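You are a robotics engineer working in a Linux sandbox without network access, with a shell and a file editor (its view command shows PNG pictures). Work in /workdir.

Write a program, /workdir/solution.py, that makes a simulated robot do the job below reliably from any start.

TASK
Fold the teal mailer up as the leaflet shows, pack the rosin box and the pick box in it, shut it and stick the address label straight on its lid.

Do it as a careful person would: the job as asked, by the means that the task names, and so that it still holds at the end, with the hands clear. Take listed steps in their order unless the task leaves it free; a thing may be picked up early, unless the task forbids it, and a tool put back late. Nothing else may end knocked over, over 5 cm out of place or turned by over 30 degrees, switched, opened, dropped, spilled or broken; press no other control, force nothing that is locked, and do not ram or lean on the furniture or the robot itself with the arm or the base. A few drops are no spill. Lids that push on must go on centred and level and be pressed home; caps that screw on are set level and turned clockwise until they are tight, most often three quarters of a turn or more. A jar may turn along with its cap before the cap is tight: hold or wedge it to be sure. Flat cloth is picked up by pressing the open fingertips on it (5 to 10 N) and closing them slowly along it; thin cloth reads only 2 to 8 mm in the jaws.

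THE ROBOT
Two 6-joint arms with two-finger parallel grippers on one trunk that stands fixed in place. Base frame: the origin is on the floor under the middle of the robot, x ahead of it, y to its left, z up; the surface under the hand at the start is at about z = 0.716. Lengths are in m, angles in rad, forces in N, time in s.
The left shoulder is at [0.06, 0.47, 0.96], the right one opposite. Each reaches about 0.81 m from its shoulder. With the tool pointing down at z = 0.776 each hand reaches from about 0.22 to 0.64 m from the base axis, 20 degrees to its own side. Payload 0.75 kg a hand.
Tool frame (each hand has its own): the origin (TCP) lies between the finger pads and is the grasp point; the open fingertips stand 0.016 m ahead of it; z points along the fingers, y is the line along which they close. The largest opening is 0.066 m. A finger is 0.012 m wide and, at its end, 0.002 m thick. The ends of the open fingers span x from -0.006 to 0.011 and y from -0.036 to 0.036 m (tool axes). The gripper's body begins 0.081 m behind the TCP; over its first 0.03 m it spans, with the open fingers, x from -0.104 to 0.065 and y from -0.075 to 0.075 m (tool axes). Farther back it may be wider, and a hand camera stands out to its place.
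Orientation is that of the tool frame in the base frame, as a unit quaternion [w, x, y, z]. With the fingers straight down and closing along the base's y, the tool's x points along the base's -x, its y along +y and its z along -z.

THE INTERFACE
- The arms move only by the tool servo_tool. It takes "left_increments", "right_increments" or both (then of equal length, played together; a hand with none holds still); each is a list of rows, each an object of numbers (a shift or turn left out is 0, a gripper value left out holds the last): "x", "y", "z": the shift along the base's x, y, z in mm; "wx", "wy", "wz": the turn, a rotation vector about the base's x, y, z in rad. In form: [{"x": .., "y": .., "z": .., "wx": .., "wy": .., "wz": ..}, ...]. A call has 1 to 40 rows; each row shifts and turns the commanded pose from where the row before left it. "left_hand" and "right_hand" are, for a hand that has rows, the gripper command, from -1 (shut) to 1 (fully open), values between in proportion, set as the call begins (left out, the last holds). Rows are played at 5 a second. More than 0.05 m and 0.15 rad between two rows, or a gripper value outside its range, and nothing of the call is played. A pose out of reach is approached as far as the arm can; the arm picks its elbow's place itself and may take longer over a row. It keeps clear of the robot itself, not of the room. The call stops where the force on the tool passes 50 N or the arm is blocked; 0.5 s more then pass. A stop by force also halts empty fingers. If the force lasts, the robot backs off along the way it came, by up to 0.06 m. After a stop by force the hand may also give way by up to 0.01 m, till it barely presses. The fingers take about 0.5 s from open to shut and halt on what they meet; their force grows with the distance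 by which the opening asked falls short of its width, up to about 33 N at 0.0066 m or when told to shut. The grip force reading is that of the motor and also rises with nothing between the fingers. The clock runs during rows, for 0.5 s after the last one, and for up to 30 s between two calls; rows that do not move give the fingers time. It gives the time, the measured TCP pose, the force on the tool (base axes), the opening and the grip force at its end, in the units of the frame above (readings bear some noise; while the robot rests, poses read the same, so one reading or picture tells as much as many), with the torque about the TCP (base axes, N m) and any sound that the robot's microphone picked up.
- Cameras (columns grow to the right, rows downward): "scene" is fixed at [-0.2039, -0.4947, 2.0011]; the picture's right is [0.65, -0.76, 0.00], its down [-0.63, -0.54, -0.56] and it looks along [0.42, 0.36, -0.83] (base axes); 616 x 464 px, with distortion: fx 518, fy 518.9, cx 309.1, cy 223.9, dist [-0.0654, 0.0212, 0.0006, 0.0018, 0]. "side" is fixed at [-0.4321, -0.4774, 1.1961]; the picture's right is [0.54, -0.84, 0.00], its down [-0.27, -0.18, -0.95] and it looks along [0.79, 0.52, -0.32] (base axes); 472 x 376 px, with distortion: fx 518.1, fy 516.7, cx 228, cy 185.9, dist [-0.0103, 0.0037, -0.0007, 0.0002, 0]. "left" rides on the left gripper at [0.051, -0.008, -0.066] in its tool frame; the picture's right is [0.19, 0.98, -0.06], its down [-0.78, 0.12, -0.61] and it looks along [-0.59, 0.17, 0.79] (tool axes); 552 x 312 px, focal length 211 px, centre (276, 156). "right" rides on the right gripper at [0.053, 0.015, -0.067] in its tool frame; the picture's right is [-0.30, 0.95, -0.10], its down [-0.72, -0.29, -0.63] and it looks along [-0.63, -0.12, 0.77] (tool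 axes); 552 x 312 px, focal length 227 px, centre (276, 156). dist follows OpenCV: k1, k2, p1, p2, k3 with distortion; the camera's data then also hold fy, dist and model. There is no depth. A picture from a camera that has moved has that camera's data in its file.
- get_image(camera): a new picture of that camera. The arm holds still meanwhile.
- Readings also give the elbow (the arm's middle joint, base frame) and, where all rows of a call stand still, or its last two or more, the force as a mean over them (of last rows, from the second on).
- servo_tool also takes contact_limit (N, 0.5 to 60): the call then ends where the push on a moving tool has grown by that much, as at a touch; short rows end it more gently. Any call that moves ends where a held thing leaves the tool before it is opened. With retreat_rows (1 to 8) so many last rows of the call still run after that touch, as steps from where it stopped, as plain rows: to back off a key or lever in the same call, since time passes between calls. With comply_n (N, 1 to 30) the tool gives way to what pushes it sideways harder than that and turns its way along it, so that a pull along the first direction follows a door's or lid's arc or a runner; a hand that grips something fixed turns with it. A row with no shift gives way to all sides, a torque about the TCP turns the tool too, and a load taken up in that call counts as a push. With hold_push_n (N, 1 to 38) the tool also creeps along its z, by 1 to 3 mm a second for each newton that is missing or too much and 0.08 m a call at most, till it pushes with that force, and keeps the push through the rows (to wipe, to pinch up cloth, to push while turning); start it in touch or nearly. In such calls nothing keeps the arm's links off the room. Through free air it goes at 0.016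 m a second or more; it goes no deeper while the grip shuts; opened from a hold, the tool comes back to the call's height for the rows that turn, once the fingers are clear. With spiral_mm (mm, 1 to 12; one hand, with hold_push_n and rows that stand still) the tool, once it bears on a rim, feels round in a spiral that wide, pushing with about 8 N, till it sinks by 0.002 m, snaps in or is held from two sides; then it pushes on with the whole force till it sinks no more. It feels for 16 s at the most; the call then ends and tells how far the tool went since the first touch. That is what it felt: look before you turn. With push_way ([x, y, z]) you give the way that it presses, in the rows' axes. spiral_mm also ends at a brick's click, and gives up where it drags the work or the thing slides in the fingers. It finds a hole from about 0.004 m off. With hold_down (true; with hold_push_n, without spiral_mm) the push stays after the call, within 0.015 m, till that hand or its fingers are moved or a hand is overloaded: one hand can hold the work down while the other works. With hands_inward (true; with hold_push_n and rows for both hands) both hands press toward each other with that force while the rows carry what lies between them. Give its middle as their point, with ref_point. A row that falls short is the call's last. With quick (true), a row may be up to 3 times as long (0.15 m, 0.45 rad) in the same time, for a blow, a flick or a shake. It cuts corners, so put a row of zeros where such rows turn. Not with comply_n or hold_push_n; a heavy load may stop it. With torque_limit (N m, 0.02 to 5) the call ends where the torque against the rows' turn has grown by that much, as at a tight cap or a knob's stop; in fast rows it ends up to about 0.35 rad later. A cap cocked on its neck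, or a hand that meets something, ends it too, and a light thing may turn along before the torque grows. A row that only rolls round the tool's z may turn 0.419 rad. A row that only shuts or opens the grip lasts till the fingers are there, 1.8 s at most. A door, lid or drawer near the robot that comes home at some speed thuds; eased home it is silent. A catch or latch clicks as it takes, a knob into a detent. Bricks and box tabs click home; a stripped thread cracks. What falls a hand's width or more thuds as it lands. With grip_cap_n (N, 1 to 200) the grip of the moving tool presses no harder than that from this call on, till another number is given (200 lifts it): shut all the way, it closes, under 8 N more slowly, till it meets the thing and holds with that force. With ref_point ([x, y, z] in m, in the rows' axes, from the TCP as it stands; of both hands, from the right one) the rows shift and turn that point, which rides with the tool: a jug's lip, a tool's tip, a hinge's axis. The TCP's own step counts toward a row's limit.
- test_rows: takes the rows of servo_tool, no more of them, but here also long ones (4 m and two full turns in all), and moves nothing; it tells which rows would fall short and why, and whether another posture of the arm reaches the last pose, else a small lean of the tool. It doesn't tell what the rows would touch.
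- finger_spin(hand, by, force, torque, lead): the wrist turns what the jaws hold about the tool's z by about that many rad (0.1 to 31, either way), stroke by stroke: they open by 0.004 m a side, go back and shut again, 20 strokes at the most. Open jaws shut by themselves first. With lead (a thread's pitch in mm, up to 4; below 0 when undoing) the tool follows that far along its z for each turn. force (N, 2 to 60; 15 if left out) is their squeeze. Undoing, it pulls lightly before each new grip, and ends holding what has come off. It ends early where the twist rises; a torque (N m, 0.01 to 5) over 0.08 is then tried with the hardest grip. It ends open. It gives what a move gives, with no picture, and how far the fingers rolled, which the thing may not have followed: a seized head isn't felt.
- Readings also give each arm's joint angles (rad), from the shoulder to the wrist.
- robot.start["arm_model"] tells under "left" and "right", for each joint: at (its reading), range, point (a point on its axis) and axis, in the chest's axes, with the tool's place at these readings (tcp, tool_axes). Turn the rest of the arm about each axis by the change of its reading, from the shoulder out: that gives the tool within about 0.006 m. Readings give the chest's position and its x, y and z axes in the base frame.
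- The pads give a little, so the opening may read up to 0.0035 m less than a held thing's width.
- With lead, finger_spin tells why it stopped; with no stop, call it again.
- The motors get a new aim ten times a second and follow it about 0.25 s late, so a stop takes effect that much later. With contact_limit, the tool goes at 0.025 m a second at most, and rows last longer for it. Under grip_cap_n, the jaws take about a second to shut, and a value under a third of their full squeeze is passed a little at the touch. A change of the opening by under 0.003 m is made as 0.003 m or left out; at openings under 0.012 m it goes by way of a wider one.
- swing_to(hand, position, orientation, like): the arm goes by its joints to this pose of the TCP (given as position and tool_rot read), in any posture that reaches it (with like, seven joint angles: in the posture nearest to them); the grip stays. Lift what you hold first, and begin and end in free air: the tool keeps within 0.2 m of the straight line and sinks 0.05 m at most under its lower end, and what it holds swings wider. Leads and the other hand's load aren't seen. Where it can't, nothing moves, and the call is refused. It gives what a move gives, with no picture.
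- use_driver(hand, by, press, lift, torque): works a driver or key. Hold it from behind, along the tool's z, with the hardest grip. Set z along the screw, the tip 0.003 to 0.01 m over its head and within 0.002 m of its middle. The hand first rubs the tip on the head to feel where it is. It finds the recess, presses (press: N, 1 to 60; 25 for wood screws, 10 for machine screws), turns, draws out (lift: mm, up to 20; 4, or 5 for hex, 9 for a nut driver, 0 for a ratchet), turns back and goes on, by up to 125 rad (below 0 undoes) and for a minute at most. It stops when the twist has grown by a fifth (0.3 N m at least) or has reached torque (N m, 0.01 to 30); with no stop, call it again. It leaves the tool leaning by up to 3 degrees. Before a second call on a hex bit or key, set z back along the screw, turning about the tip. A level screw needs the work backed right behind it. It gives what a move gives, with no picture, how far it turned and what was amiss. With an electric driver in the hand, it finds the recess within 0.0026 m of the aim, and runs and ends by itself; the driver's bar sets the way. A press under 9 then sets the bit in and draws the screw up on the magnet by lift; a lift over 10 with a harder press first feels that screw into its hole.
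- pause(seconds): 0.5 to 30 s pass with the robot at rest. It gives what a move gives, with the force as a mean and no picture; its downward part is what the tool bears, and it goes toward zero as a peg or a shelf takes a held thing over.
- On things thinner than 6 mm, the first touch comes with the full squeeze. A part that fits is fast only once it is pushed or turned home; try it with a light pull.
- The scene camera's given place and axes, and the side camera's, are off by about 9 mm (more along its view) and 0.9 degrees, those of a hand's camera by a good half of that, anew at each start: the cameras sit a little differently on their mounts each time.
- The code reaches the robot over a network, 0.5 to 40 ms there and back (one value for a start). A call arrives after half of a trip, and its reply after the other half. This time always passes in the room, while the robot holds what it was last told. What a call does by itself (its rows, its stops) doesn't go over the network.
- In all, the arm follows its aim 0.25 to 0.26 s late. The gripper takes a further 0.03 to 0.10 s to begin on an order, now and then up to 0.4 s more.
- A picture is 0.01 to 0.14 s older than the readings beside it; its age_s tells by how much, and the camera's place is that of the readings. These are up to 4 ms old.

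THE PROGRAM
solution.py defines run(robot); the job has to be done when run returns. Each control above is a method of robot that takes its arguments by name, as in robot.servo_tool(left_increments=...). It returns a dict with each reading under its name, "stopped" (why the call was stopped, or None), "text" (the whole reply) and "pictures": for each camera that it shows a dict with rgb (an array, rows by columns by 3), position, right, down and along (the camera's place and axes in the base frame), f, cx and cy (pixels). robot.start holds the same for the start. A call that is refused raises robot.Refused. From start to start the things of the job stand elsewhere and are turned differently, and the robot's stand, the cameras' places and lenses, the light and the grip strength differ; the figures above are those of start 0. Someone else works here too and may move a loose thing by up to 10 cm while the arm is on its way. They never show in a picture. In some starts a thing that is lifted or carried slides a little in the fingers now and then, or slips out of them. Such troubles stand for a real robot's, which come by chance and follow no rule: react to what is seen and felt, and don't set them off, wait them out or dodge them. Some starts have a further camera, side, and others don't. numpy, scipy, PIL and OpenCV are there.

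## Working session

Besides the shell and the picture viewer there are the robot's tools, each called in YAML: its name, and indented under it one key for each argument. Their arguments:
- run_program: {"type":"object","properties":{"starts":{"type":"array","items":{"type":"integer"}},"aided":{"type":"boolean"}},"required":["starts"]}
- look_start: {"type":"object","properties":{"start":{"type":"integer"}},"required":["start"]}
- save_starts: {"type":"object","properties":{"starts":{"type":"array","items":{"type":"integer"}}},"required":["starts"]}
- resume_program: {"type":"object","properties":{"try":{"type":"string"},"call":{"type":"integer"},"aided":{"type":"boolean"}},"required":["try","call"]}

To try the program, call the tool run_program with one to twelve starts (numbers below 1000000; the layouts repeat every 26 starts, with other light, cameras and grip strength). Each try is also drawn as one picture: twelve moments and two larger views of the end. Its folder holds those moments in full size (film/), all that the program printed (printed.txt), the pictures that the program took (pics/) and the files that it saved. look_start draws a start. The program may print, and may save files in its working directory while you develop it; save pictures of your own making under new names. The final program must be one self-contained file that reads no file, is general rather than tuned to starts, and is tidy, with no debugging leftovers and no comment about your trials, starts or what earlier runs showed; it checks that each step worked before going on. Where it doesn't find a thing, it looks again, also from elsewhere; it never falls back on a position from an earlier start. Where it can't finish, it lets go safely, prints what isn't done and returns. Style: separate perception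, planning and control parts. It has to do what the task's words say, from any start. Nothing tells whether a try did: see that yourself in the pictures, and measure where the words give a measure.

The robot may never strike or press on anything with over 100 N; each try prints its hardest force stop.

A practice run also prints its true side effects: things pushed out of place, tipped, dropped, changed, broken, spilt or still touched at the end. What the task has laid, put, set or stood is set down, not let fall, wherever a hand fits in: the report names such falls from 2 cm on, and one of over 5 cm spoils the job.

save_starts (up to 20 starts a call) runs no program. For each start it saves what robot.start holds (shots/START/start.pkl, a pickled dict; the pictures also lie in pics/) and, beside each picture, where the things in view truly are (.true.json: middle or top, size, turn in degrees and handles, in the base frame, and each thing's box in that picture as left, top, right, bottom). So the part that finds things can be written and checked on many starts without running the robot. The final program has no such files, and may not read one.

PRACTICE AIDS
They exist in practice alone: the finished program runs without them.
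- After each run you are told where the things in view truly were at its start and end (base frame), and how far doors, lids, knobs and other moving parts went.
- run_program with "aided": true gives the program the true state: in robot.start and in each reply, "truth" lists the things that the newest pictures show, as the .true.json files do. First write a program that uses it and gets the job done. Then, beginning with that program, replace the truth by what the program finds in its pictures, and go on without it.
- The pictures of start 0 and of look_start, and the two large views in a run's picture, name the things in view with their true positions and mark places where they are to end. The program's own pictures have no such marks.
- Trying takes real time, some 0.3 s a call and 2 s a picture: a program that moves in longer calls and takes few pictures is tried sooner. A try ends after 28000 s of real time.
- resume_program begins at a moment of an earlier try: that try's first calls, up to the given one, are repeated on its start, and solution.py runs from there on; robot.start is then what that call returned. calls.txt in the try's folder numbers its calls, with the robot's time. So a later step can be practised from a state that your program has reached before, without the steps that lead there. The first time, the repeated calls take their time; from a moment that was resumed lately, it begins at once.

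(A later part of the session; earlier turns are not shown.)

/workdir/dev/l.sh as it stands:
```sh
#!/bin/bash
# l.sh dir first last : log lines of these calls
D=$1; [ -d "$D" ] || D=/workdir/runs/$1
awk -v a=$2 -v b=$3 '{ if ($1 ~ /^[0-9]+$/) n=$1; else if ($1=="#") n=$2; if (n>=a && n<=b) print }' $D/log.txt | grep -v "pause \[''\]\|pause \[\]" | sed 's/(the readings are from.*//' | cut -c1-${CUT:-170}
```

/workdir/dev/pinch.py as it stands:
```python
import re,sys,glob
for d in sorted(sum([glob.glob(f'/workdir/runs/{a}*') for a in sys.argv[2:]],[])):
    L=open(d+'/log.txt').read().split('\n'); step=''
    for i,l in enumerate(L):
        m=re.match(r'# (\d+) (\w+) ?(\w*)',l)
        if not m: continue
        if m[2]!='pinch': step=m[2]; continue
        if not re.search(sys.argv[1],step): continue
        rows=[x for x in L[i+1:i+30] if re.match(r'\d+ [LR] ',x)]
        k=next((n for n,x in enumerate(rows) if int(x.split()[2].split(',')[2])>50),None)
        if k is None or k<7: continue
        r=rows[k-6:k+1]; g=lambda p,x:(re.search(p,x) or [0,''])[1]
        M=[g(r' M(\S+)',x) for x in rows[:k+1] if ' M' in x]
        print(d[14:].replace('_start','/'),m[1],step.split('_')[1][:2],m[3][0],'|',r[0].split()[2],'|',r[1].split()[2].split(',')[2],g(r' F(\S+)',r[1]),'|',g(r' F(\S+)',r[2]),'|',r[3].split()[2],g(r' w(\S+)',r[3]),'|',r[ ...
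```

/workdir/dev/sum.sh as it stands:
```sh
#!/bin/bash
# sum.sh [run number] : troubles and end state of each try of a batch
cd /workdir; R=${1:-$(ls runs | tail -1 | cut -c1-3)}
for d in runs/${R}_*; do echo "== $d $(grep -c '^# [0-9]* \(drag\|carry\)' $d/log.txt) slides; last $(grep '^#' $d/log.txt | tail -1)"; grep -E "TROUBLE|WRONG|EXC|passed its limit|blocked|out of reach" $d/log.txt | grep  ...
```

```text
truly, parts that move: teal mailer right outer wall turns from 90 (shut) to 0 (open) degrees: -0 at the start, -0.1 to 90.5 on the way, 89.6 at the end; teal mailer right back ear turns from 90 (shut) to 0 (open) degrees: 0 at the start, -31.6 to 165.1 on the way, 89.5 at the end; teal mailer right wall top turns from 90 (shut) to 0 (open) degrees: 0 at the start, -0.3 to 98.3 on the way, 93.2 at the end; teal mailer left front ear turns from 90 (shut) to 0 (open) degrees: -0 at the start, -30.6 to 165.8 on the way, 89.5 at the end; teal mailer right inner wall turns from 90 (shut) to 0 (open) degrees: 0 at the start, 0 to 111.8 on the way, 86.1 at the end; teal mailer back wall turns from 90 (shut) to 0 (open) degrees: -0 at the start, -0 to 149.4 on the way, 91.1 at the end; teal mailer left outer wall turns from 90 (shut) to 0 (open) degrees: -0 at the start, -0.3 to 90.8 on the way, 89.6 at the end; teal mailer right front ear turns from 90 (shut) to 0 (open) degrees: -0 at the start, -30.6 to 165.9 on the way, 89.5 at the end
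Trying again to fold the front wall: the front crease is at 43 degrees.
Trying again to lay the label on the lid: the left hand cannot reach where it has to go.
Trying again to lay the label on the lid: the left hand cannot reach where it has to go.
Trying again to lay the label on the lid: the left hand cannot reach where it has to go.
Trying again to lay the label on the lid: the left hand cannot reach where it has to go.

start 27: the program ran to its end; ended at 1214 s after 600 calls; force stops 0; side effects: none; picture: runs/086_start27/film.png
truly, at the start (base frame, m): teal mailer middle [0.352, -0.049, 0.725], turned -79.0 degrees; rosin box middle [0.333, 0.241, 0.735], turned -75.0 degrees; teal mailer inside top [0.356, -0.048, 0.726], turned -79.0 degrees; pick box middle [0.44, 0.221, 0.733], turned -79.0 degrees; address label middle [0.325, -0.386, 0.798], turned -107.0 degrees; teal mailer right outer wall middle [0.376, -0.172, 0.725], turned to -0.0 degrees (shut 90.0, open 0.0); teal mailer right front ear middle [0.291, -0.177, 0.725], turned to -0.0 degrees (shut 90.0, open 0.0); teal mailer right wall top middle [0.383, -0.206, 0.725], turned to 0.0 degrees (shut 90.0, open 0.0); teal mailer front wall middle [0.268, -0.066, 0.725], turned to 0.0 degrees (shut 90.0, open 0.0); teal mailer right inner wall middle [0.389, -0.24, 0.725], turned to 0.0 degrees (shut 90.0, open 0.0); teal mailer right back ear middle [0.456, -0.145, 0.725], turned to 0.0 degrees (shut 90.0, open 0.0); teal mailer back wall middle [0.436, -0.033, 0.725], turned to -0.0 degrees (shut 90.0, open 0.0); teal mailer left inner wall middle [0.314, 0.141, 0.725], turned to 0.0 degrees (shut 90.0, open 0.0); teal mailer left wall top middle [0.321, 0.108,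 0.725], turned to 0.0 degrees (shut 90.0, open 0.0); teal mailer left outer wall middle [0.328, 0.074, 0.725], turned to -0.0 degrees (shut 90.0, open 0.0); teal mailer left front ear middle [0.247, 0.046, 0.725], turned to -0.0 degrees (shut 90.0, open 0.0)
truly, at the end (base frame, m): address label middle [0.393, -0.018, 0.788], turned -85.0 degrees; teal mailer left wall top middle [0.38, 0.093, 0.788], turned to 93.1 degrees (shut 90.0, open 0.0); teal mailer right wall top middle [0.395, -0.086, 0.788], turned to 93.6 degrees (shut 90.0, open 0.0); teal mailer left outer wall middle [0.38, 0.097, 0.757], turned to 89.6 degrees (shut 90.0, open 0.0); teal mailer right outer wall middle [0.395, -0.09, 0.757], turned to 89.6 degrees (shut 90.0, open 0.0); teal mailer left inner wall middle [0.38, 0.09, 0.757], turned to 86.2 degrees (shut 90.0, open 0.0); teal mailer left lid wing middle [0.382, 0.084, 0.762], turned to 92.7 degrees (shut 90.0, open 0.0); teal mailer right inner wall middle [0.394, -0.083, 0.757], turned to 85.7 degrees (shut 90.0, open 0.0); teal mailer right lid wing middle [0.395, -0.078, 0.762], turned to 91.4 degrees (shut 90.0, open 0.0); label feeder middle [0.364, -0.396, 0.761], turned -108.0 degrees; teal mailer lid middle [0.388, 0.004, 0.786], turned to 91.5 degrees (shut 90.0, open 0.0); teal mailer front wall middle [0.333, -0.001, 0.756], turned to 89.4 degrees (shut 90.0, open 0.0); teal mailer tuck flap middle [0.336, -0.001, 0.755], turned to 88.1 degrees (shut 90.0, open 0.0); teal mailer back wall middle [0.441, 0.008, 0.757], turned to 91.0 degrees (shut 90.0, open 0.0)
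truly, parts that move: teal mailer right outer wall turns from 90 (shut) to 0 (open) degrees: -0 at the start, -0.1 to 90.4 on the way, 89.6 at the end; teal mailer right front ear turns from 90 (shut) to 0 (open) degrees: -0 at the start, -25.1 to 165.5 on the way, 89.5 at the end; teal mailer right wall top turns from 90 (shut) to 0 (open) degrees: 0 at the start, -0.3 to 98.5 on the way, 93.6 at the end; teal mailer front wall turns from 90 (shut) to 0 (open) degrees: 0 at the start, 0 to 147.1 on the way, 89.4 at the end; teal mailer right inner wall turns from 90 (shut) to 0 (open) degrees: 0 at the start, -0.1 to 112.3 on the way, 85.7 at the end; teal mailer right back ear turns from 90 (shut) to 0 (open) degrees: 0 at the start, -32.6 to 164.5 on the way, 89.5 at the end; teal mailer back wall turns from 90 (shut) to 0 (open) degrees: -0 at the start, -0 to 149.2 on the way, 91 at the end; teal mailer left inner wall turns from 90 (shut) to 0 (open) degrees: 0 at the start, 0 to 113.7 on the way, 86.2 at the end
Trying again to pack the rosin box: the rosin box is not where it was.

start 30: the program ran to its end; ended at 1194 s after 577 calls; force stops 0; side effects: none; picture: runs/086_start30/film.png
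truly, at the start (base frame, m): teal mailer middle [0.334, -0.063, 0.722], turned -101.0 degrees; rosin box middle [0.232, 0.219, 0.732], turned -75.0 degrees; teal mailer inside top [0.338, -0.063, 0.724], turned -101.0 degrees; pick box middle [0.33, 0.224, 0.731], turned 91.0 degrees; address label middle [0.354, -0.413, 0.796], turned -59.0 degrees; teal mailer left inner wall middle [0.371, 0.128, 0.722], turned to 0.0 degrees (shut 90.0, open 0.0); teal mailer left wall top middle [0.365, 0.094, 0.722], turned to 0.0 degrees (shut 90.0, open 0.0); teal mailer left outer wall middle [0.358, 0.06, 0.722], turned to -0.0 degrees (shut 90.0, open 0.0); teal mailer left front ear middle [0.273, 0.065, 0.722], turned to -0.0 degrees (shut 90.0, open 0.0); teal mailer right outer wall middle [0.311, -0.185, 0.722], turned to -0.0 degrees (shut 90.0, open 0.0); teal mailer right wall top middle [0.304, -0.22, 0.722], turned to 0.0 degrees (shut 90.0, open 0.0); teal mailer right back ear middle [0.396, -0.19, 0.722], turned to 0.0 degrees (shut 90.0, open 0.0); teal mailer left back ear middle [0.438, 0.033, 0.722], turned to 0.0 degrees (shut 90.0, open 0.0); teal mailer right front ear middle [0.23, -0.158, 0.722], turned to -0.0 degrees (shut 90.0, open 0.0); teal mailer right inner wall middle [0.298, -0.253, 0.722], turned to 0.0 degrees (shut 90.0, open 0.0); teal mailer back wall middle [0.419, -0.079, 0.722], turned to -0.0 degrees (shut 90.0, open 0.0)
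truly, at the end (base frame, m): address label middle [0.398, -0.018, 0.786], turned -90.0 degrees; teal mailer left wall top middle [0.397, 0.098, 0.785], turned to 93.3 degrees (shut 90.0, open 0.0); teal mailer right wall top middle [0.397, -0.082, 0.785], turned to 93.4 degrees (shut 90.0, open 0.0); teal mailer left outer wall middle [0.397, 0.101, 0.754], turned to 89.6 degrees (shut 90.0, open 0.0); teal mailer right outer wall middle [0.397, -0.086, 0.754], turned to 89.6 degrees (shut 90.0, open 0.0); teal mailer left inner wall middle [0.397, 0.094, 0.754], turned to 86.0 degrees (shut 90.0, open 0.0); teal mailer left lid wing middle [0.398, 0.089, 0.76], turned to 92.2 degrees (shut 90.0, open 0.0); teal mailer right inner wall middle [0.397, -0.079, 0.754], turned to 85.9 degrees (shut 90.0, open 0.0); teal mailer right lid wing middle [0.398, -0.073, 0.76], turned to 92.4 degrees (shut 90.0, open 0.0); label feeder middle [0.389, -0.392, 0.758], turned -59.0 degrees; teal mailer lid middle [0.397, 0.008, 0.783], turned to 91.5 degrees (shut 90.0, open 0.0); teal mailer front wall middle [0.343, 0.008, 0.754], turned to 89.4 degrees (shut 90.0, open 0.0); teal mailer back wall middle [0.45, 0.008, 0.754], turned to 91.0 degrees (shut 90.0, open 0.0); mailer leaflet middle [0.537, 0.494, 0.854], turned -76.0 degrees
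truly, parts that move: teal mailer left inner wall turns from 90 (shut) to 0 (open) degrees: 0 at the start, -0.1 to 119 on the way, 86 at the end; teal mailer left wall top turns from 90 (shut) to 0 (open) degrees: 0 at the start, -0.3 to 97.9 on the way, 93.3 at the end; teal mailer left outer wall turns from 90 (shut) to 0 (open) degrees: -0 at the start, -0.1 to 90.6 on the way, 89.6 at the end; teal mailer left front ear turns from 90 (shut) to 0 (open) degrees: -0 at the start, -35.8 to 166.4 on the way, 89.5 at the end; teal mailer right outer wall turns from 90 (shut) to 0 (open) degrees: -0 at the start, -0.1 to 90.5 on the way, 89.6 at the end; teal mailer right wall top turns from 90 (shut) to 0 (open) degrees: 0 at the start, -0.2 to 98.4 on the way, 93.4 at the end; teal mailer right back ear turns from 90 (shut) to 0 (open) degrees: 0 at the start, -30.8 to 168.7 on the way, 89.7 at the end; teal mailer left back ear turns from 90 (shut) to 0 (open) degrees: 0 at the start, -33.2 to 166.2 on the way, 89.5 at the end

start 34: the program ran to its end; ended at 1415 s after 692 calls; force stops 0; side effects: none; picture: runs/086_start34/film.png
truly, at the start (base frame, m): teal mailer middle [0.265, -0.049, 0.721], turned -104.0 degrees; rosin box middle [0.261, 0.267, 0.731], turned -84.0 degrees; teal mailer inside top [0.269, -0.05, 0.722], turned -104.0 degrees; pick box middle [0.373, 0.245, 0.729], turned -114.0 degrees; address label middle [0.306, -0.379, 0.795], turned -82.0 degrees; teal mailer back wall middle [0.348, -0.07, 0.721], turned to -0.0 degrees (shut 90.0, open 0.0); teal mailer right back ear middle [0.318, -0.18, 0.721], turned to 0.0 degrees (shut 90.0, open 0.0); teal mailer right lid wing middle [0.403, -0.193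, 0.721], turned to 0.0 degrees (shut 90.0, open 0.0); teal mailer lid middle [0.429, -0.091, 0.721], turned to -0.0 degrees (shut 90.0, open 0.0); teal mailer right outer wall middle [0.234, -0.17, 0.721], turned to -0.0 degrees (shut 90.0, open 0.0); teal mailer left inner wall middle [0.314, 0.139, 0.721], turned to 0.0 degrees (shut 90.0, open 0.0); teal mailer left wall top middle [0.305, 0.106, 0.721], turned to 0.0 degrees (shut 90.0, open 0.0); teal mailer right wall top middle [0.225, -0.204, 0.721], turned to 0.0 degrees (shut 90.0, open 0.0); teal mailer left outer wall middle [0.296, 0.072, 0.721], turned to -0.0 degrees (shut 90.0, open 0.0); teal mailer left back ear middle [0.375, 0.04, 0.721], turned to 0.0 degrees (shut 90.0, open 0.0); teal mailer right inner wall middle [0.217, -0.237, 0.721], turned to 0.0 degrees (shut 90.0, open 0.0)
truly, at the end (base frame, m): address label middle [0.394, -0.012, 0.784], turned -88.0 degrees; teal mailer right wall top middle [0.393, -0.085, 0.784], turned to 93.4 degrees (shut 90.0, open 0.0); teal mailer left wall top middle [0.389, 0.095, 0.784], turned to 93.0 degrees (shut 90.0, open 0.0); label feeder middle [0.346, -0.373, 0.757], turned -82.0 degrees; teal mailer right outer wall middle [0.394, -0.088, 0.753], turned to 89.6 degrees (shut 90.0, open 0.0); teal mailer left outer wall middle [0.389, 0.099, 0.753], turned to 89.6 degrees (shut 90.0, open 0.0); teal mailer right inner wall middle [0.393, -0.081, 0.753], turned to 85.9 degrees (shut 90.0, open 0.0); teal mailer right lid wing middle [0.395, -0.076, 0.759], turned to 93.1 degrees (shut 90.0, open 0.0); teal mailer left inner wall middle [0.389, 0.091, 0.753], turned to 86.3 degrees (shut 90.0, open 0.0); teal mailer left lid wing middle [0.391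, 0.086, 0.759], turned to 92.7 degrees (shut 90.0, open 0.0); teal mailer lid middle [0.392, 0.005, 0.782], turned to 91.5 degrees (shut 90.0, open 0.0); teal mailer front wall middle [0.337, 0.004, 0.752], turned to 89.4 degrees (shut 90.0, open 0.0); mailer leaflet middle [0.575, 0.477, 0.852], turned -82.0 degrees
truly, parts that move: teal mailer back wall turns from 90 (shut) to 0 (open) degrees: -0 at the start, -0 to 149.7 on the way, 91 at the end; teal mailer right back ear turns from 90 (shut) to 0 (open) degrees: 0 at the start, -33.2 to 166.5 on the way, 89.6 at the end; teal mailer right lid wing turns from 90 (shut) to 0 (open) degrees: 0 at the start, 0 to 166.8 on the way, 93.1 at the end; teal mailer lid turns from 90 (shut) to 0 (open) degrees: -0 at the start, -4.5 to 91.5 on the way, 91.5 at the end; teal mailer right outer wall turns from 90 (shut) to 0 (open) degrees: -0 at the start, -0.1 to 90.4 on the way, 89.6 at the end; teal mailer left inner wall turns from 90 (shut) to 0 (open) degrees: 0 at the start, -0.1 to 117.9 on the way, 86.3 at the end; teal mailer left wall top turns from 90 (shut) to 0 (open) degrees: 0 at the start, -0.3 to 95.4 on the way, 93 at the end; teal mailer right wall top turns from 90 (shut) to 0 (open) degrees: 0 at the start, -0.1 to 98.3 on the way, 93.4 at the end
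Trying again to fold the front wall: the front crease is at 39 degrees.

start 35: the program ran to its end; ended at 1237 s after 597 calls; force stops 0; side effects: none; picture: runs/086_start35/film.png
truly, at the start (base frame, m): teal mailer middle [0.273, -0.071, 0.731], turned -81.0 degrees; rosin box middle [0.26, 0.251, 0.741], turned -62.0 degrees; teal mailer inside top [0.277, -0.071, 0.733], turned -81.0 degrees; pick box middle [0.383, 0.3, 0.739], turned 56.0 degrees; address label middle [0.334, -0.361, 0.805], turned -89.0 degrees; teal mailer left inner wall middle [0.242, 0.12, 0.731], turned to 0.0 degrees (shut 90.0, open 0.0); teal mailer left wall top middle [0.248, 0.086, 0.731], turned to 0.0 degrees (shut 90.0, open 0.0); teal mailer left back ear middle [0.338, 0.054, 0.731], turned to 0.0 degrees (shut 90.0, open 0.0); teal mailer left outer wall middle [0.253, 0.052, 0.731], turned to -0.0 degrees (shut 90.0, open 0.0); teal mailer right outer wall middle [0.292, -0.195, 0.731], turned to -0.0 degrees (shut 90.0, open 0.0); teal mailer right wall top middle [0.298, -0.229, 0.731], turned to 0.0 degrees (shut 90.0, open 0.0); teal mailer right back ear middle [0.374, -0.17, 0.731], turned to 0.0 degrees (shut 90.0, open 0.0); teal mailer left lid wing middle [0.424, 0.059, 0.731], turned to 0.0 degrees (shut 90.0, open 0.0); teal mailer right inner wall middle [0.303, -0.263, 0.731], turned to 0.0 degrees (shut 90.0, open 0.0); teal mailer right front ear middle [0.208, -0.197, 0.731], turned to -0.0 degrees (shut 90.0, open 0.0); teal mailer back wall middle [0.357, -0.058, 0.731], turned to -0.0 degrees (shut 90.0, open 0.0)
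truly, at the end (base frame, m): address label middle [0.389, -0.013, 0.794], turned -88.0 degrees; teal mailer left wall top middle [0.384, 0.095, 0.794], turned to 93.3 degrees (shut 90.0, open 0.0); teal mailer right wall top middle [0.39, -0.085, 0.794], turned to 94.0 degrees (shut 90.0, open 0.0); label feeder middle [0.374, -0.36, 0.767], turned -89.0 degrees; teal mailer left outer wall middle [0.384, 0.099, 0.763], turned to 89.6 degrees (shut 90.0, open 0.0); teal mailer right outer wall middle [0.39, -0.088, 0.763], turned to 89.6 degrees (shut 90.0, open 0.0); teal mailer left inner wall middle [0.384, 0.092, 0.763], turned to 86.1 degrees (shut 90.0, open 0.0); teal mailer right inner wall middle [0.39, -0.081, 0.763], turned to 85.4 degrees (shut 90.0, open 0.0); teal mailer left lid wing middle [0.386, 0.086, 0.769], turned to 92.8 degrees (shut 90.0, open 0.0); teal mailer right lid wing middle [0.391, -0.075, 0.769], turned to 94.7 degrees (shut 90.0, open 0.0); teal mailer lid middle [0.388, 0.005, 0.792], turned to 91.5 degrees (shut 90.0, open 0.0); teal mailer front wall middle [0.333, 0.003, 0.762], turned to 89.4 degrees (shut 90.0, open 0.0); teal mailer back wall middle [0.441, 0.007, 0.763], turned to 91.0 degrees (shut 90.0, open 0.0); mailer leaflet middle [0.575, 0.49, 0.862], turned -78.0 degrees
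truly, parts that move: teal mailer left inner wall turns from 90 (shut) to 0 (open) degrees: 0 at the start, -0.1 to 101 on the way, 86.1 at the end; teal mailer left wall top turns from 90 (shut) to 0 (open) degrees: 0 at the start, -0.3 to 95 on the way, 93.3 at the end; teal mailer left back ear turns from 90 (shut) to 0 (open) degrees: 0 at the start, -32.5 to 165.8 on the way, 89.5 at the end; teal mailer left outer wall turns from 90 (shut) to 0 (open) degrees: -0 at the start, -2.1 to 90.4 on the way, 89.6 at the end; teal mailer right outer wall turns from 90 (shut) to 0 (open) degrees: -0 at the start, -0.1 to 90.4 on the way, 89.6 at the end; teal mailer right wall top turns from 90 (shut) to 0 (open) degrees: 0 at the start, -0.3 to 98.4 on the way, 94 at the end; teal mailer right back ear turns from 90 (shut) to 0 (open) degrees: 0 at the start, -30.3 to 165.5 on the way, 89.7 at the end; teal mailer left lid wing turns from 90 (shut) to 0 (open) degrees: 0 at the start, -14.8 to 165.4 on the way, 92.8 at the end

start 36: the program ran to its end; ended at 1483 s after 710 calls; force stops 0; side effects: none; picture: runs/086_start36/film.png
truly, at the start (base frame, m): teal mailer middle [0.298, 0.086, 0.724], turned -125.0 degrees; rosin box middle [0.242, 0.283, 0.734], turned -93.0 degrees; teal mailer inside top [0.301, 0.084, 0.726], turned -125.0 degrees; pick box middle [0.332, 0.329, 0.734], turned -100.0 degrees; address label middle [0.336, -0.336, 0.798], turned -102.0 degrees; teal mailer right back ear middle [0.3, -0.055, 0.724], turned to 0.0 degrees (shut 90.0, open 0.0); teal mailer right lid wing middle [0.375, -0.098, 0.724], turned to 0.0 degrees (shut 90.0, open 0.0); teal mailer back wall middle [0.368, 0.036, 0.724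], turned to -0.0 degrees (shut 90.0, open 0.0); teal mailer lid middle [0.436, -0.012, 0.724], turned to -0.0 degrees (shut 90.0, open 0.0); teal mailer right outer wall middle [0.225, -0.016, 0.724], turned to -0.0 degrees (shut 90.0, open 0.0); teal mailer right wall top middle [0.205, -0.044, 0.724], turned to 0.0 degrees (shut 90.0, open 0.0); teal mailer left front ear middle [0.295, 0.228, 0.724], turned to -0.0 degrees (shut 90.0, open 0.0); teal mailer left inner wall middle [0.411, 0.244, 0.724], turned to 0.0 degrees (shut 90.0, open 0.0); teal mailer tuck flap middle [0.501, -0.059, 0.724], turned to -0.0 degrees (shut 90.0, open 0.0); teal mailer left wall top middle [0.391, 0.216, 0.724], turned to 0.0 degrees (shut 90.0, open 0.0); teal mailer right inner wall middle [0.185, -0.072, 0.724], turned to 0.0 degrees (shut 90.0, open 0.0)
truly, at the end (base frame, m): address label middle [0.358, -0.022, 0.788], turned -89.0 degrees; teal mailer left wall top middle [0.353, 0.09, 0.787], turned to 93.1 degrees (shut 90.0, open 0.0); teal mailer right wall top middle [0.357, -0.091, 0.787], turned to 93.1 degrees (shut 90.0, open 0.0); label feeder middle [0.376, -0.344, 0.76], turned -102.0 degrees; teal mailer left outer wall middle [0.353, 0.093, 0.756], turned to 89.6 degrees (shut 90.0, open 0.0); teal mailer right outer wall middle [0.357, -0.094, 0.756], turned to 89.6 degrees (shut 90.0, open 0.0); teal mailer left inner wall middle [0.353, 0.086, 0.756], turned to 86.2 degrees (shut 90.0, open 0.0); teal mailer left lid wing middle [0.354, 0.081, 0.762], turned to 92.2 degrees (shut 90.0, open 0.0); teal mailer right inner wall middle [0.357, -0.087, 0.756], turned to 86.2 degrees (shut 90.0, open 0.0); teal mailer right lid wing middle [0.358, -0.081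, 0.762], turned to 94.4 degrees (shut 90.0, open 0.0); teal mailer lid middle [0.355, 0.0, 0.785], turned to 91.5 degrees (shut 90.0, open 0.0); teal mailer front wall middle [0.301, -0.002, 0.756], turned to 89.4 degrees (shut 90.0, open 0.0); mailer leaflet middle [0.557, 0.493, 0.856], turned -95.0 degrees
truly, parts that move: teal mailer right back ear turns from 90 (shut) to 0 (open) degrees: 0 at the start, -31.4 to 164.7 on the way, 89.7 at the end; teal mailer right lid wing turns from 90 (shut) to 0 (open) degrees: 0 at the start, -17.7 to 172 on the way, 94.4 at the end; teal mailer back wall turns from 90 (shut) to 0 (open) degrees: -0 at the start, -0 to 149.5 on the way, 91 at the end; teal mailer lid turns from 90 (shut) to 0 (open) degrees: -0 at the start, -4.4 to 91.5 on the way, 91.5 at the end; teal mailer right outer wall turns from 90 (shut) to 0 (open) degrees: -0 at the start, -0.1 to 90.5 on the way, 89.6 at the end; teal mailer right wall top turns from 90 (shut) to 0 (open) degrees: 0 at the start, -0.1 to 94.3 on the way, 93.1 at the end; teal mailer left front ear turns from 90 (shut) to 0 (open) degrees: -0 at the start, -59.2 to 164.4 on the way, 89.5 at the end; teal mailer left inner wall turns from 90 (shut) to 0 (open) degrees: 0 at the start, -0.1 to 111.7 on the way, 86.2 at the end
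Trying again to fold the front wall: the front crease is at 35 degrees.

start 37: the program ran to its end; ended at 1192 s after 607 calls; force stops 0; side effects: none; picture: runs/086_start37/film.png
truly, at the start (base frame, m): teal mailer middle [0.294, -0.059, 0.724], turned -71.0 degrees; rosin box middle [0.319, 0.177, 0.733], turned -129.0 degrees; teal mailer inside top [0.298, -0.058, 0.726], turned -71.0 degrees; pick box middle [0.415, 0.198, 0.733], turned 173.0 degrees; address label middle [0.317, -0.439, 0.798], turned -86.0 degrees; teal mailer left lid wing middle [0.422, 0.095, 0.724], turned to 0.0 degrees (shut 90.0, open 0.0); teal mailer left back ear middle [0.338, 0.076, 0.724], turned to 0.0 degrees (shut 90.0, open 0.0); teal mailer lid middle [0.455, -0.005, 0.724], turned to -0.0 degrees (shut 90.0, open 0.0); teal mailer left wall top middle [0.243, 0.093, 0.724], turned to 0.0 degrees (shut 90.0, open 0.0); teal mailer left outer wall middle [0.254, 0.06, 0.724], turned to -0.0 degrees (shut 90.0, open 0.0); teal mailer left inner wall middle [0.232, 0.125, 0.724], turned to 0.0 degrees (shut 90.0, open 0.0); teal mailer back wall middle [0.376, -0.032, 0.724], turned to -0.0 degrees (shut 90.0, open 0.0); teal mailer tuck flap middle [0.531, 0.021, 0.724], turned to -0.0 degrees (shut 90.0, open 0.0); teal mailer right wall top middle [0.345, -0.21, 0.724], turned to 0.0 degrees (shut 90.0, open 0.0); teal mailer right outer wall middle [0.334, -0.177, 0.724], turned to -0.0 degrees (shut 90.0, open 0.0); teal mailer right inner wall middle [0.356, -0.243, 0.724], turned to 0.0 degrees (shut 90.0, open 0.0)
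truly, at the end (base frame, m): address label middle [0.387, 0.002, 0.787], turned -88.0 degrees; teal mailer left wall top middle [0.379, 0.114, 0.787], turned to 93.1 degrees (shut 90.0, open 0.0); teal mailer right wall top middle [0.391, -0.066, 0.787], turned to 93.8 degrees (shut 90.0, open 0.0); teal mailer left outer wall middle [0.378, 0.118, 0.756], turned to 89.6 degrees (shut 90.0, open 0.0); teal mailer right outer wall middle [0.391, -0.069, 0.756], turned to 89.6 degrees (shut 90.0, open 0.0); teal mailer left inner wall middle [0.379, 0.111, 0.756], turned to 86.2 degrees (shut 90.0, open 0.0); teal mailer left lid wing middle [0.381, 0.105, 0.762], turned to 92.6 degrees (shut 90.0, open 0.0); teal mailer right inner wall middle [0.391, -0.062, 0.756], turned to 85.6 degrees (shut 90.0, open 0.0); teal mailer right lid wing middle [0.391, -0.056, 0.762], turned to 92.3 degrees (shut 90.0, open 0.0); teal mailer lid middle [0.385, 0.024, 0.785], turned to 91.5 degrees (shut 90.0, open 0.0); teal mailer front wall middle [0.33, 0.021, 0.756], turned to 89.4 degrees (shut 90.0, open 0.0); label feeder middle [0.357, -0.437, 0.76], turned -86.0 degrees; mailer leaflet middle [0.663, 0.429, 0.855], turned -97.0 degrees
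truly, parts that move: teal mailer left lid wing turns from 90 (shut) to 0 (open) degrees: 0 at the start, -0.4 to 166.8 on the way, 92.6 at the end; teal mailer left back ear turns from 90 (shut) to 0 (open) degrees: 0 at the start, -30.2 to 166.9 on the way, 89.7 at the end; teal mailer lid turns from 90 (shut) to 0 (open) degrees: -0 at the start, -4.3 to 91.5 on the way, 91.5 at the end; teal mailer left wall top turns from 90 (shut) to 0 (open) degrees: 0 at the start, -0.3 to 98 on the way, 93.1 at the end; teal mailer left outer wall turns from 90 (shut) to 0 (open) degrees: -0 at the start, -2.1 to 90.4 on the way, 89.6 at the end; teal mailer left inner wall turns from 90 (shut) to 0 (open) degrees: 0 at the start, 0 to 112.2 on the way, 86.2 at the end; teal mailer back wall turns from 90 (shut) to 0 (open) degrees: -0 at the start, -0 to 148.7 on the way, 91 at the end; teal mailer tuck flap turns from 90 (shut) to 0 (open) degrees: -0 at the start, -0 to 124.4 on the way, 88.1 at the end
Trying again to shut the lid: the tuck crease is at 76 degrees.

start 38: the program ran to its end; ended at 1168 s after 575 calls; force stops 0; side effects: none; picture: runs/086_start38/film.png
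truly, at the start (base frame, m): teal mailer middle [0.293, -0.004, 0.716], turned -66.0 degrees; rosin box middle [0.268, 0.266, 0.725], turned -104.0 degrees; teal mailer inside top [0.297, -0.002, 0.717], turned -66.0 degrees; pick box middle [0.361, 0.269, 0.724], turned -63.0 degrees; address label middle [0.381, -0.346, 0.789], turned -74.0 degrees; teal mailer left lid wing middle [0.404, 0.162, 0.716], turned to 0.0 degrees (shut 90.0, open 0.0); teal mailer right front ear middle [0.263, -0.142, 0.716], turned to -0.0 degrees (shut 90.0, open 0.0); teal mailer right outer wall middle [0.345, -0.118, 0.716], turned to -0.0 degrees (shut 90.0, open 0.0); teal mailer front wall middle [0.215, -0.039, 0.716], turned to 0.0 degrees (shut 90.0, open 0.0); teal mailer left back ear middle [0.323, 0.134, 0.716], turned to 0.0 degrees (shut 90.0, open 0.0); teal mailer right wall top middle [0.359, -0.15, 0.716], turned to 0.0 degrees (shut 90.0, open 0.0); teal mailer right back ear middle [0.417, -0.073, 0.716], turned to 0.0 degrees (shut 90.0, open 0.0); teal mailer right inner wall middle [0.373, -0.181, 0.716], turned to 0.0 degrees (shut 90.0, open 0.0); teal mailer back wall middle [0.371, 0.031, 0.716], turned to -0.0 degrees (shut 90.0, open 0.0); teal mailer tuck flap middle [0.52, 0.099, 0.716], turned to -0.0 degrees (shut 90.0, open 0.0); teal mailer lid middle [0.447, 0.066, 0.716], turned to -0.0 degrees (shut 90.0, open 0.0)
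truly, at the end (base frame, m): address label middle [0.409, 0.013, 0.779], turned -91.0 degrees; teal mailer left wall top middle [0.411, 0.127, 0.779], turned to 93.1 degrees (shut 90.0, open 0.0); teal mailer right wall top middle [0.408, -0.053, 0.779], turned to 93.3 degrees (shut 90.0, open 0.0); teal mailer left outer wall middle [0.411, 0.13, 0.748], turned to 89.6 degrees (shut 90.0, open 0.0); teal mailer left inner wall middle [0.411, 0.123, 0.747], turned to 86.2 degrees (shut 90.0, open 0.0); teal mailer left lid wing middle [0.412, 0.118, 0.753], turned to 92.2 degrees (shut 90.0, open 0.0); teal mailer right outer wall middle [0.408, -0.057, 0.748], turned to 89.6 degrees (shut 90.0, open 0.0); label feeder middle [0.42, -0.335, 0.752], turned -74.0 degrees; teal mailer right inner wall middle [0.408, -0.049, 0.747], turned to 86.0 degrees (shut 90.0, open 0.0); teal mailer right lid wing middle [0.41, -0.044, 0.753], turned to 92.4 degrees (shut 90.0, open 0.0); teal mailer lid middle [0.41, 0.037, 0.776], turned to 91.5 degrees (shut 90.0, open 0.0); teal mailer front wall middle [0.355, 0.038, 0.747], turned to 89.4 degrees (shut 90.0, open 0.0); mailer leaflet middle [0.544, 0.549, 0.847], turned -93.0 degrees
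truly, parts that move: teal mailer left lid wing turns from 90 (shut) to 0 (open) degrees: 0 at the start, 0 to 165.7 on the way, 92.2 at the end; teal mailer right front ear turns from 90 (shut) to 0 (open) degrees: -0 at the start, -44.4 to 166.1 on the way, 89.6 at the end; teal mailer right outer wall turns from 90 (shut) to 0 (open) degrees: -0 at the start, -0.1 to 90.6 on the way, 89.6 at the end; teal mailer front wall turns from 90 (shut) to 0 (open) degrees: 0 at the start, 0 to 152.5 on the way, 89.4 at the end; teal mailer left back ear turns from 90 (shut) to 0 (open) degrees: 0 at the start, -33.8 to 166.5 on the way, 89.5 at the end; teal mailer right wall top turns from 90 (shut) to 0 (open) degrees: 0 at the start, -0.1 to 99 on the way, 93.3 at the end; teal mailer right back ear turns from 90 (shut) to 0 (open) degrees: 0 at the start, -31.5 to 172 on the way, 89.6 at the end; teal mailer right inner wall turns from 90 (shut) to 0 (open) degrees: 0 at the start, 0 to 115.9 on the way, 86 at the end
```

```bash
cd /workdir && dev/sum.sh
```

```text
== runs/086_start26 4 slides; last # 618 press_label left
TROUBLE 523 the lid crease is at 84 degrees < inspect do_next_step
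== runs/086_start27 3 slides; last # 587 press_label left
TROUBLE 395 the rosin box is not where it was < take_box pack
  WRONG lid 100 is 91
== runs/086_start30 4 slides; last # 564 press_label left
  WRONG lid 100 is 91
== runs/086_start34 5 slides; last # 679 press_label left
TROUBLE 227 the front crease is at 39 degrees < inspect do_next_step
  WRONG front 1 is 39
  WRONG front 1 is 40
  WRONG front 1 is 40
  WRONG front 6 is 40
== runs/086_start35 6 slides; last # 584 press_label left
== runs/086_start36 8 slides; last # 697 press_label left
  WRONG front 12 is 0
TROUBLE 226 the front crease is at 35 degrees < inspect do_next_step
  WRONG front 1 is 34
  WRONG front 1 is 34
  WRONG front 1 is 34
  WRONG front 8 is 34
  WRONG front 85 is 94
== runs/086_start37 2 slides; last # 594 press_label left
  WRONG lid 105 is 91 tuck 76 is 88
TROUBLE 502 the tuck crease is at 76 degrees < inspect do_next_step
  WRONG lid 106 is 91 tuck 75 is 88
== runs/086_start38 3 slides; last # 562 press_label left
  WRONG lid 100 is 91
== runs/086_start45 7 slides; last # 690 lay_label left
  WRONG LFE -2 is -28
  WRONG LFE -2 is -28
  WRONG RW 106 is 93
TROUBLE 570 the left hand cannot reach where it has to go < swing see_feeder
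TROUBLE 600 the left hand cannot reach where it has to go < swing see_feeder
  WRONG lid 100 is 91
  WRONG lid 101 is 91
TROUBLE 630 the left hand cannot reach where it has to go < swing see_feeder
== runs/086_start49 4 slides; last # 758 lay_label left
TROUBLE 218 the front crease is at 43 degrees < inspect do_next_step
  WRONG front 1 is 43
  WRONG front 1 is 43
  WRONG front 1 is 43
  WRONG front 7 is 43
TROUBLE 638 the left hand cannot reach where it has to go < swing see_feeder
  WRONG lid 100 is 91
  WRONG lid 102 is 91
```

```bash
cd /workdir && python3 dev/pinch.py '.' 086 | awk '{print $1,$2,$3,$4,$0}' | sed 's/^\(\S* \S* \S* \S*\).*| [^|]* w /\1 w /' | cut -c1-48 | paste - - - ; CUT=130 dev/l.sh 086_start34 205 226 | grep -v "tight"
```

```text
086/26 111 ba r w 61.4 back=25 RBE=2 382,21,718/	086/26 158 fr r w 60.5 front=24 lid=1 RFE=2 387,	086/26 267 si l w 60.7 LI=25 402,16,718/-91
086/26 318 si r w 60.1 RI=24 408,24,718/-92	086/27 93 ba l w 60.5 back=24 LBE=6 	086/27 159 fr l w 59.8 front=24 LFE=6 391,0,725/
086/27 263 si l w 60.2 LI=24 387,1,725/-90	086/27 315 si r w 59.8 RI=24 388,4,725/-90	086/30 101 ba r w 61.2 back=25 RBE=4 373,17,722/
086/30 158 fr l w 60.2 front=24 LFE=2 397,3,722/	086/30 267 si l w 59.8 LI=25 393,-2,723/-91	086/30 329 si r w 60.5 RI=25 389,0,723/-89
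086/34 115 ba l w 56.7 LBE=1 LW=1 367,-2,721/-98	086/34 127 ba l w 60.1 back=25 LBE=4 365,0,721/-	086/34 184 fr r w 60.3 front=25 RFE=5 381,6,721/
086/34 267 fr l w 56.4 front=48 399,6,721/-86	086/34 279 fr l w 56.7 front=50 399,7,721/-86	086/34 291 fr l w 56.7 front=50 LBE=-17 400,6,72
086/34 393 si l w 60.3 LI=25 388,3,721/-90	086/34 445 si r w 61.6 RT=1 RI=24 389,4,721/-89	086/35 111 ba l w 62.2 back=26 LBE=4 382,4,731/-
086/35 168 fr r w 60.8 front=25 lid=1 RFE=3 383,	086/35 278 si l w 59.6 LI=24 382,-5,731/-90	086/35 351 si r w 60.1 RI=24 380,1,731/-89
086/36 111 ba r w 60.5 back=24 RBE=7 	086/36 182 fr r w 60.1 front=25 lid=1 RFE=4 376,	086/36 276 fr l w 55.5 front=45 371,19,724/-89
086/36 288 fr l w 55.3 front=48 373,19,724/-89	086/36 300 fr l w 55.3 front=45 376,17,724/-90	086/36 404 si l w 60.6 LI=24 368,17,725/-91
086/36 455 si r w 61.1 RI=25 370,19,725/-91	086/37 115 ba r w 61.1 back=25 RBE=5 369,11,724/	086/37 162 fr r w 60.1 front=24 lid=1 RFE=7 371,
086/37 254 si l w 60.1 LI=24 377,13,724/-92	086/37 305 si r w 60.7 RI=24 379,15,724/-92	086/38 115 ba r w 60.1 back=24 RBE=4 342,59,716/
086/38 172 fr r w 61.1 front=25 lid=1 RFE=3 RW= 	086/38 271 si l w 60.1 LI=24 394,26,716/-90	086/38 322 si r w 60.4 RI=24 394,28,716/-90
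086/45 121 ba l w 54.8 back=1 LBE=1 387,80,723/-	086/45 135 ba l w 60.6 back=25 LBE=4 384,82,723/	086/45 192 fr l w 58.9 front=24 lid=1 LFE=6 390,
086/45 305 si l w 60.0 back=81 LI=24 412,29,723/	086/45 366 si r w 60.9 RI=25 406,16,723/-82	086/49 103 ba r w 56.9 back=3 363,38,727/-97
086/49 115 ba r w 59.7 back=28 RBE=8 363,38,727/	086/49 174 fr r w 61.2 front=26 RFE=5 391,42,727	086/49 248 fr l w 56.2 front=45 441,49,727/-87
086/49 260 fr l w 55.4 front=49 441,49,727/-87	086/49 272 fr l w 54.6 front=51 443,49,727/-87	086/49 384 si l w 60.8 LI=25 398,21,727/-90
086/49 435 si r w 60.5 RI=25 399,24,727/-90		
205 R -6,-88,5 | M382,6,721/-93
206 R -4,-53,44 e1,-12,-6 | front=25 LFE=4 LO=7 LT=5 M398,9,745/-89/tilt12
207 R -7,-7,43 e-2,-8,-1 w44.7 | front=71 back=86 LT=2 M421,14,721/-84
208 R -5,1,16 e0,-12,-9 | front=59 M423,14,721/-83
210 R 100,-60,106 w43.9 | front=40 RW=1 M424,14,721/-83
  see 474/836 530/811 err 1,-5/0.2
214 R -4,0,43 e1,-1,-2 |
215 R 3,10,16 e8,-3,-9 |
217 R 100,-59,107 |
  see 527/775 527/771 err 0,-5/0.2
221 R 225,-72,150 w66.0 |
222 L -151,0,105 | LT=1 M427,12,721/-83
223 L -225,-72,149 w65.8 |
  see 819/1472 920/1251 922/1250 920/1251 err 0,-5/0.2
TROUBLE 227 the front crease is at 39 degrees < inspect do_next_step
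```

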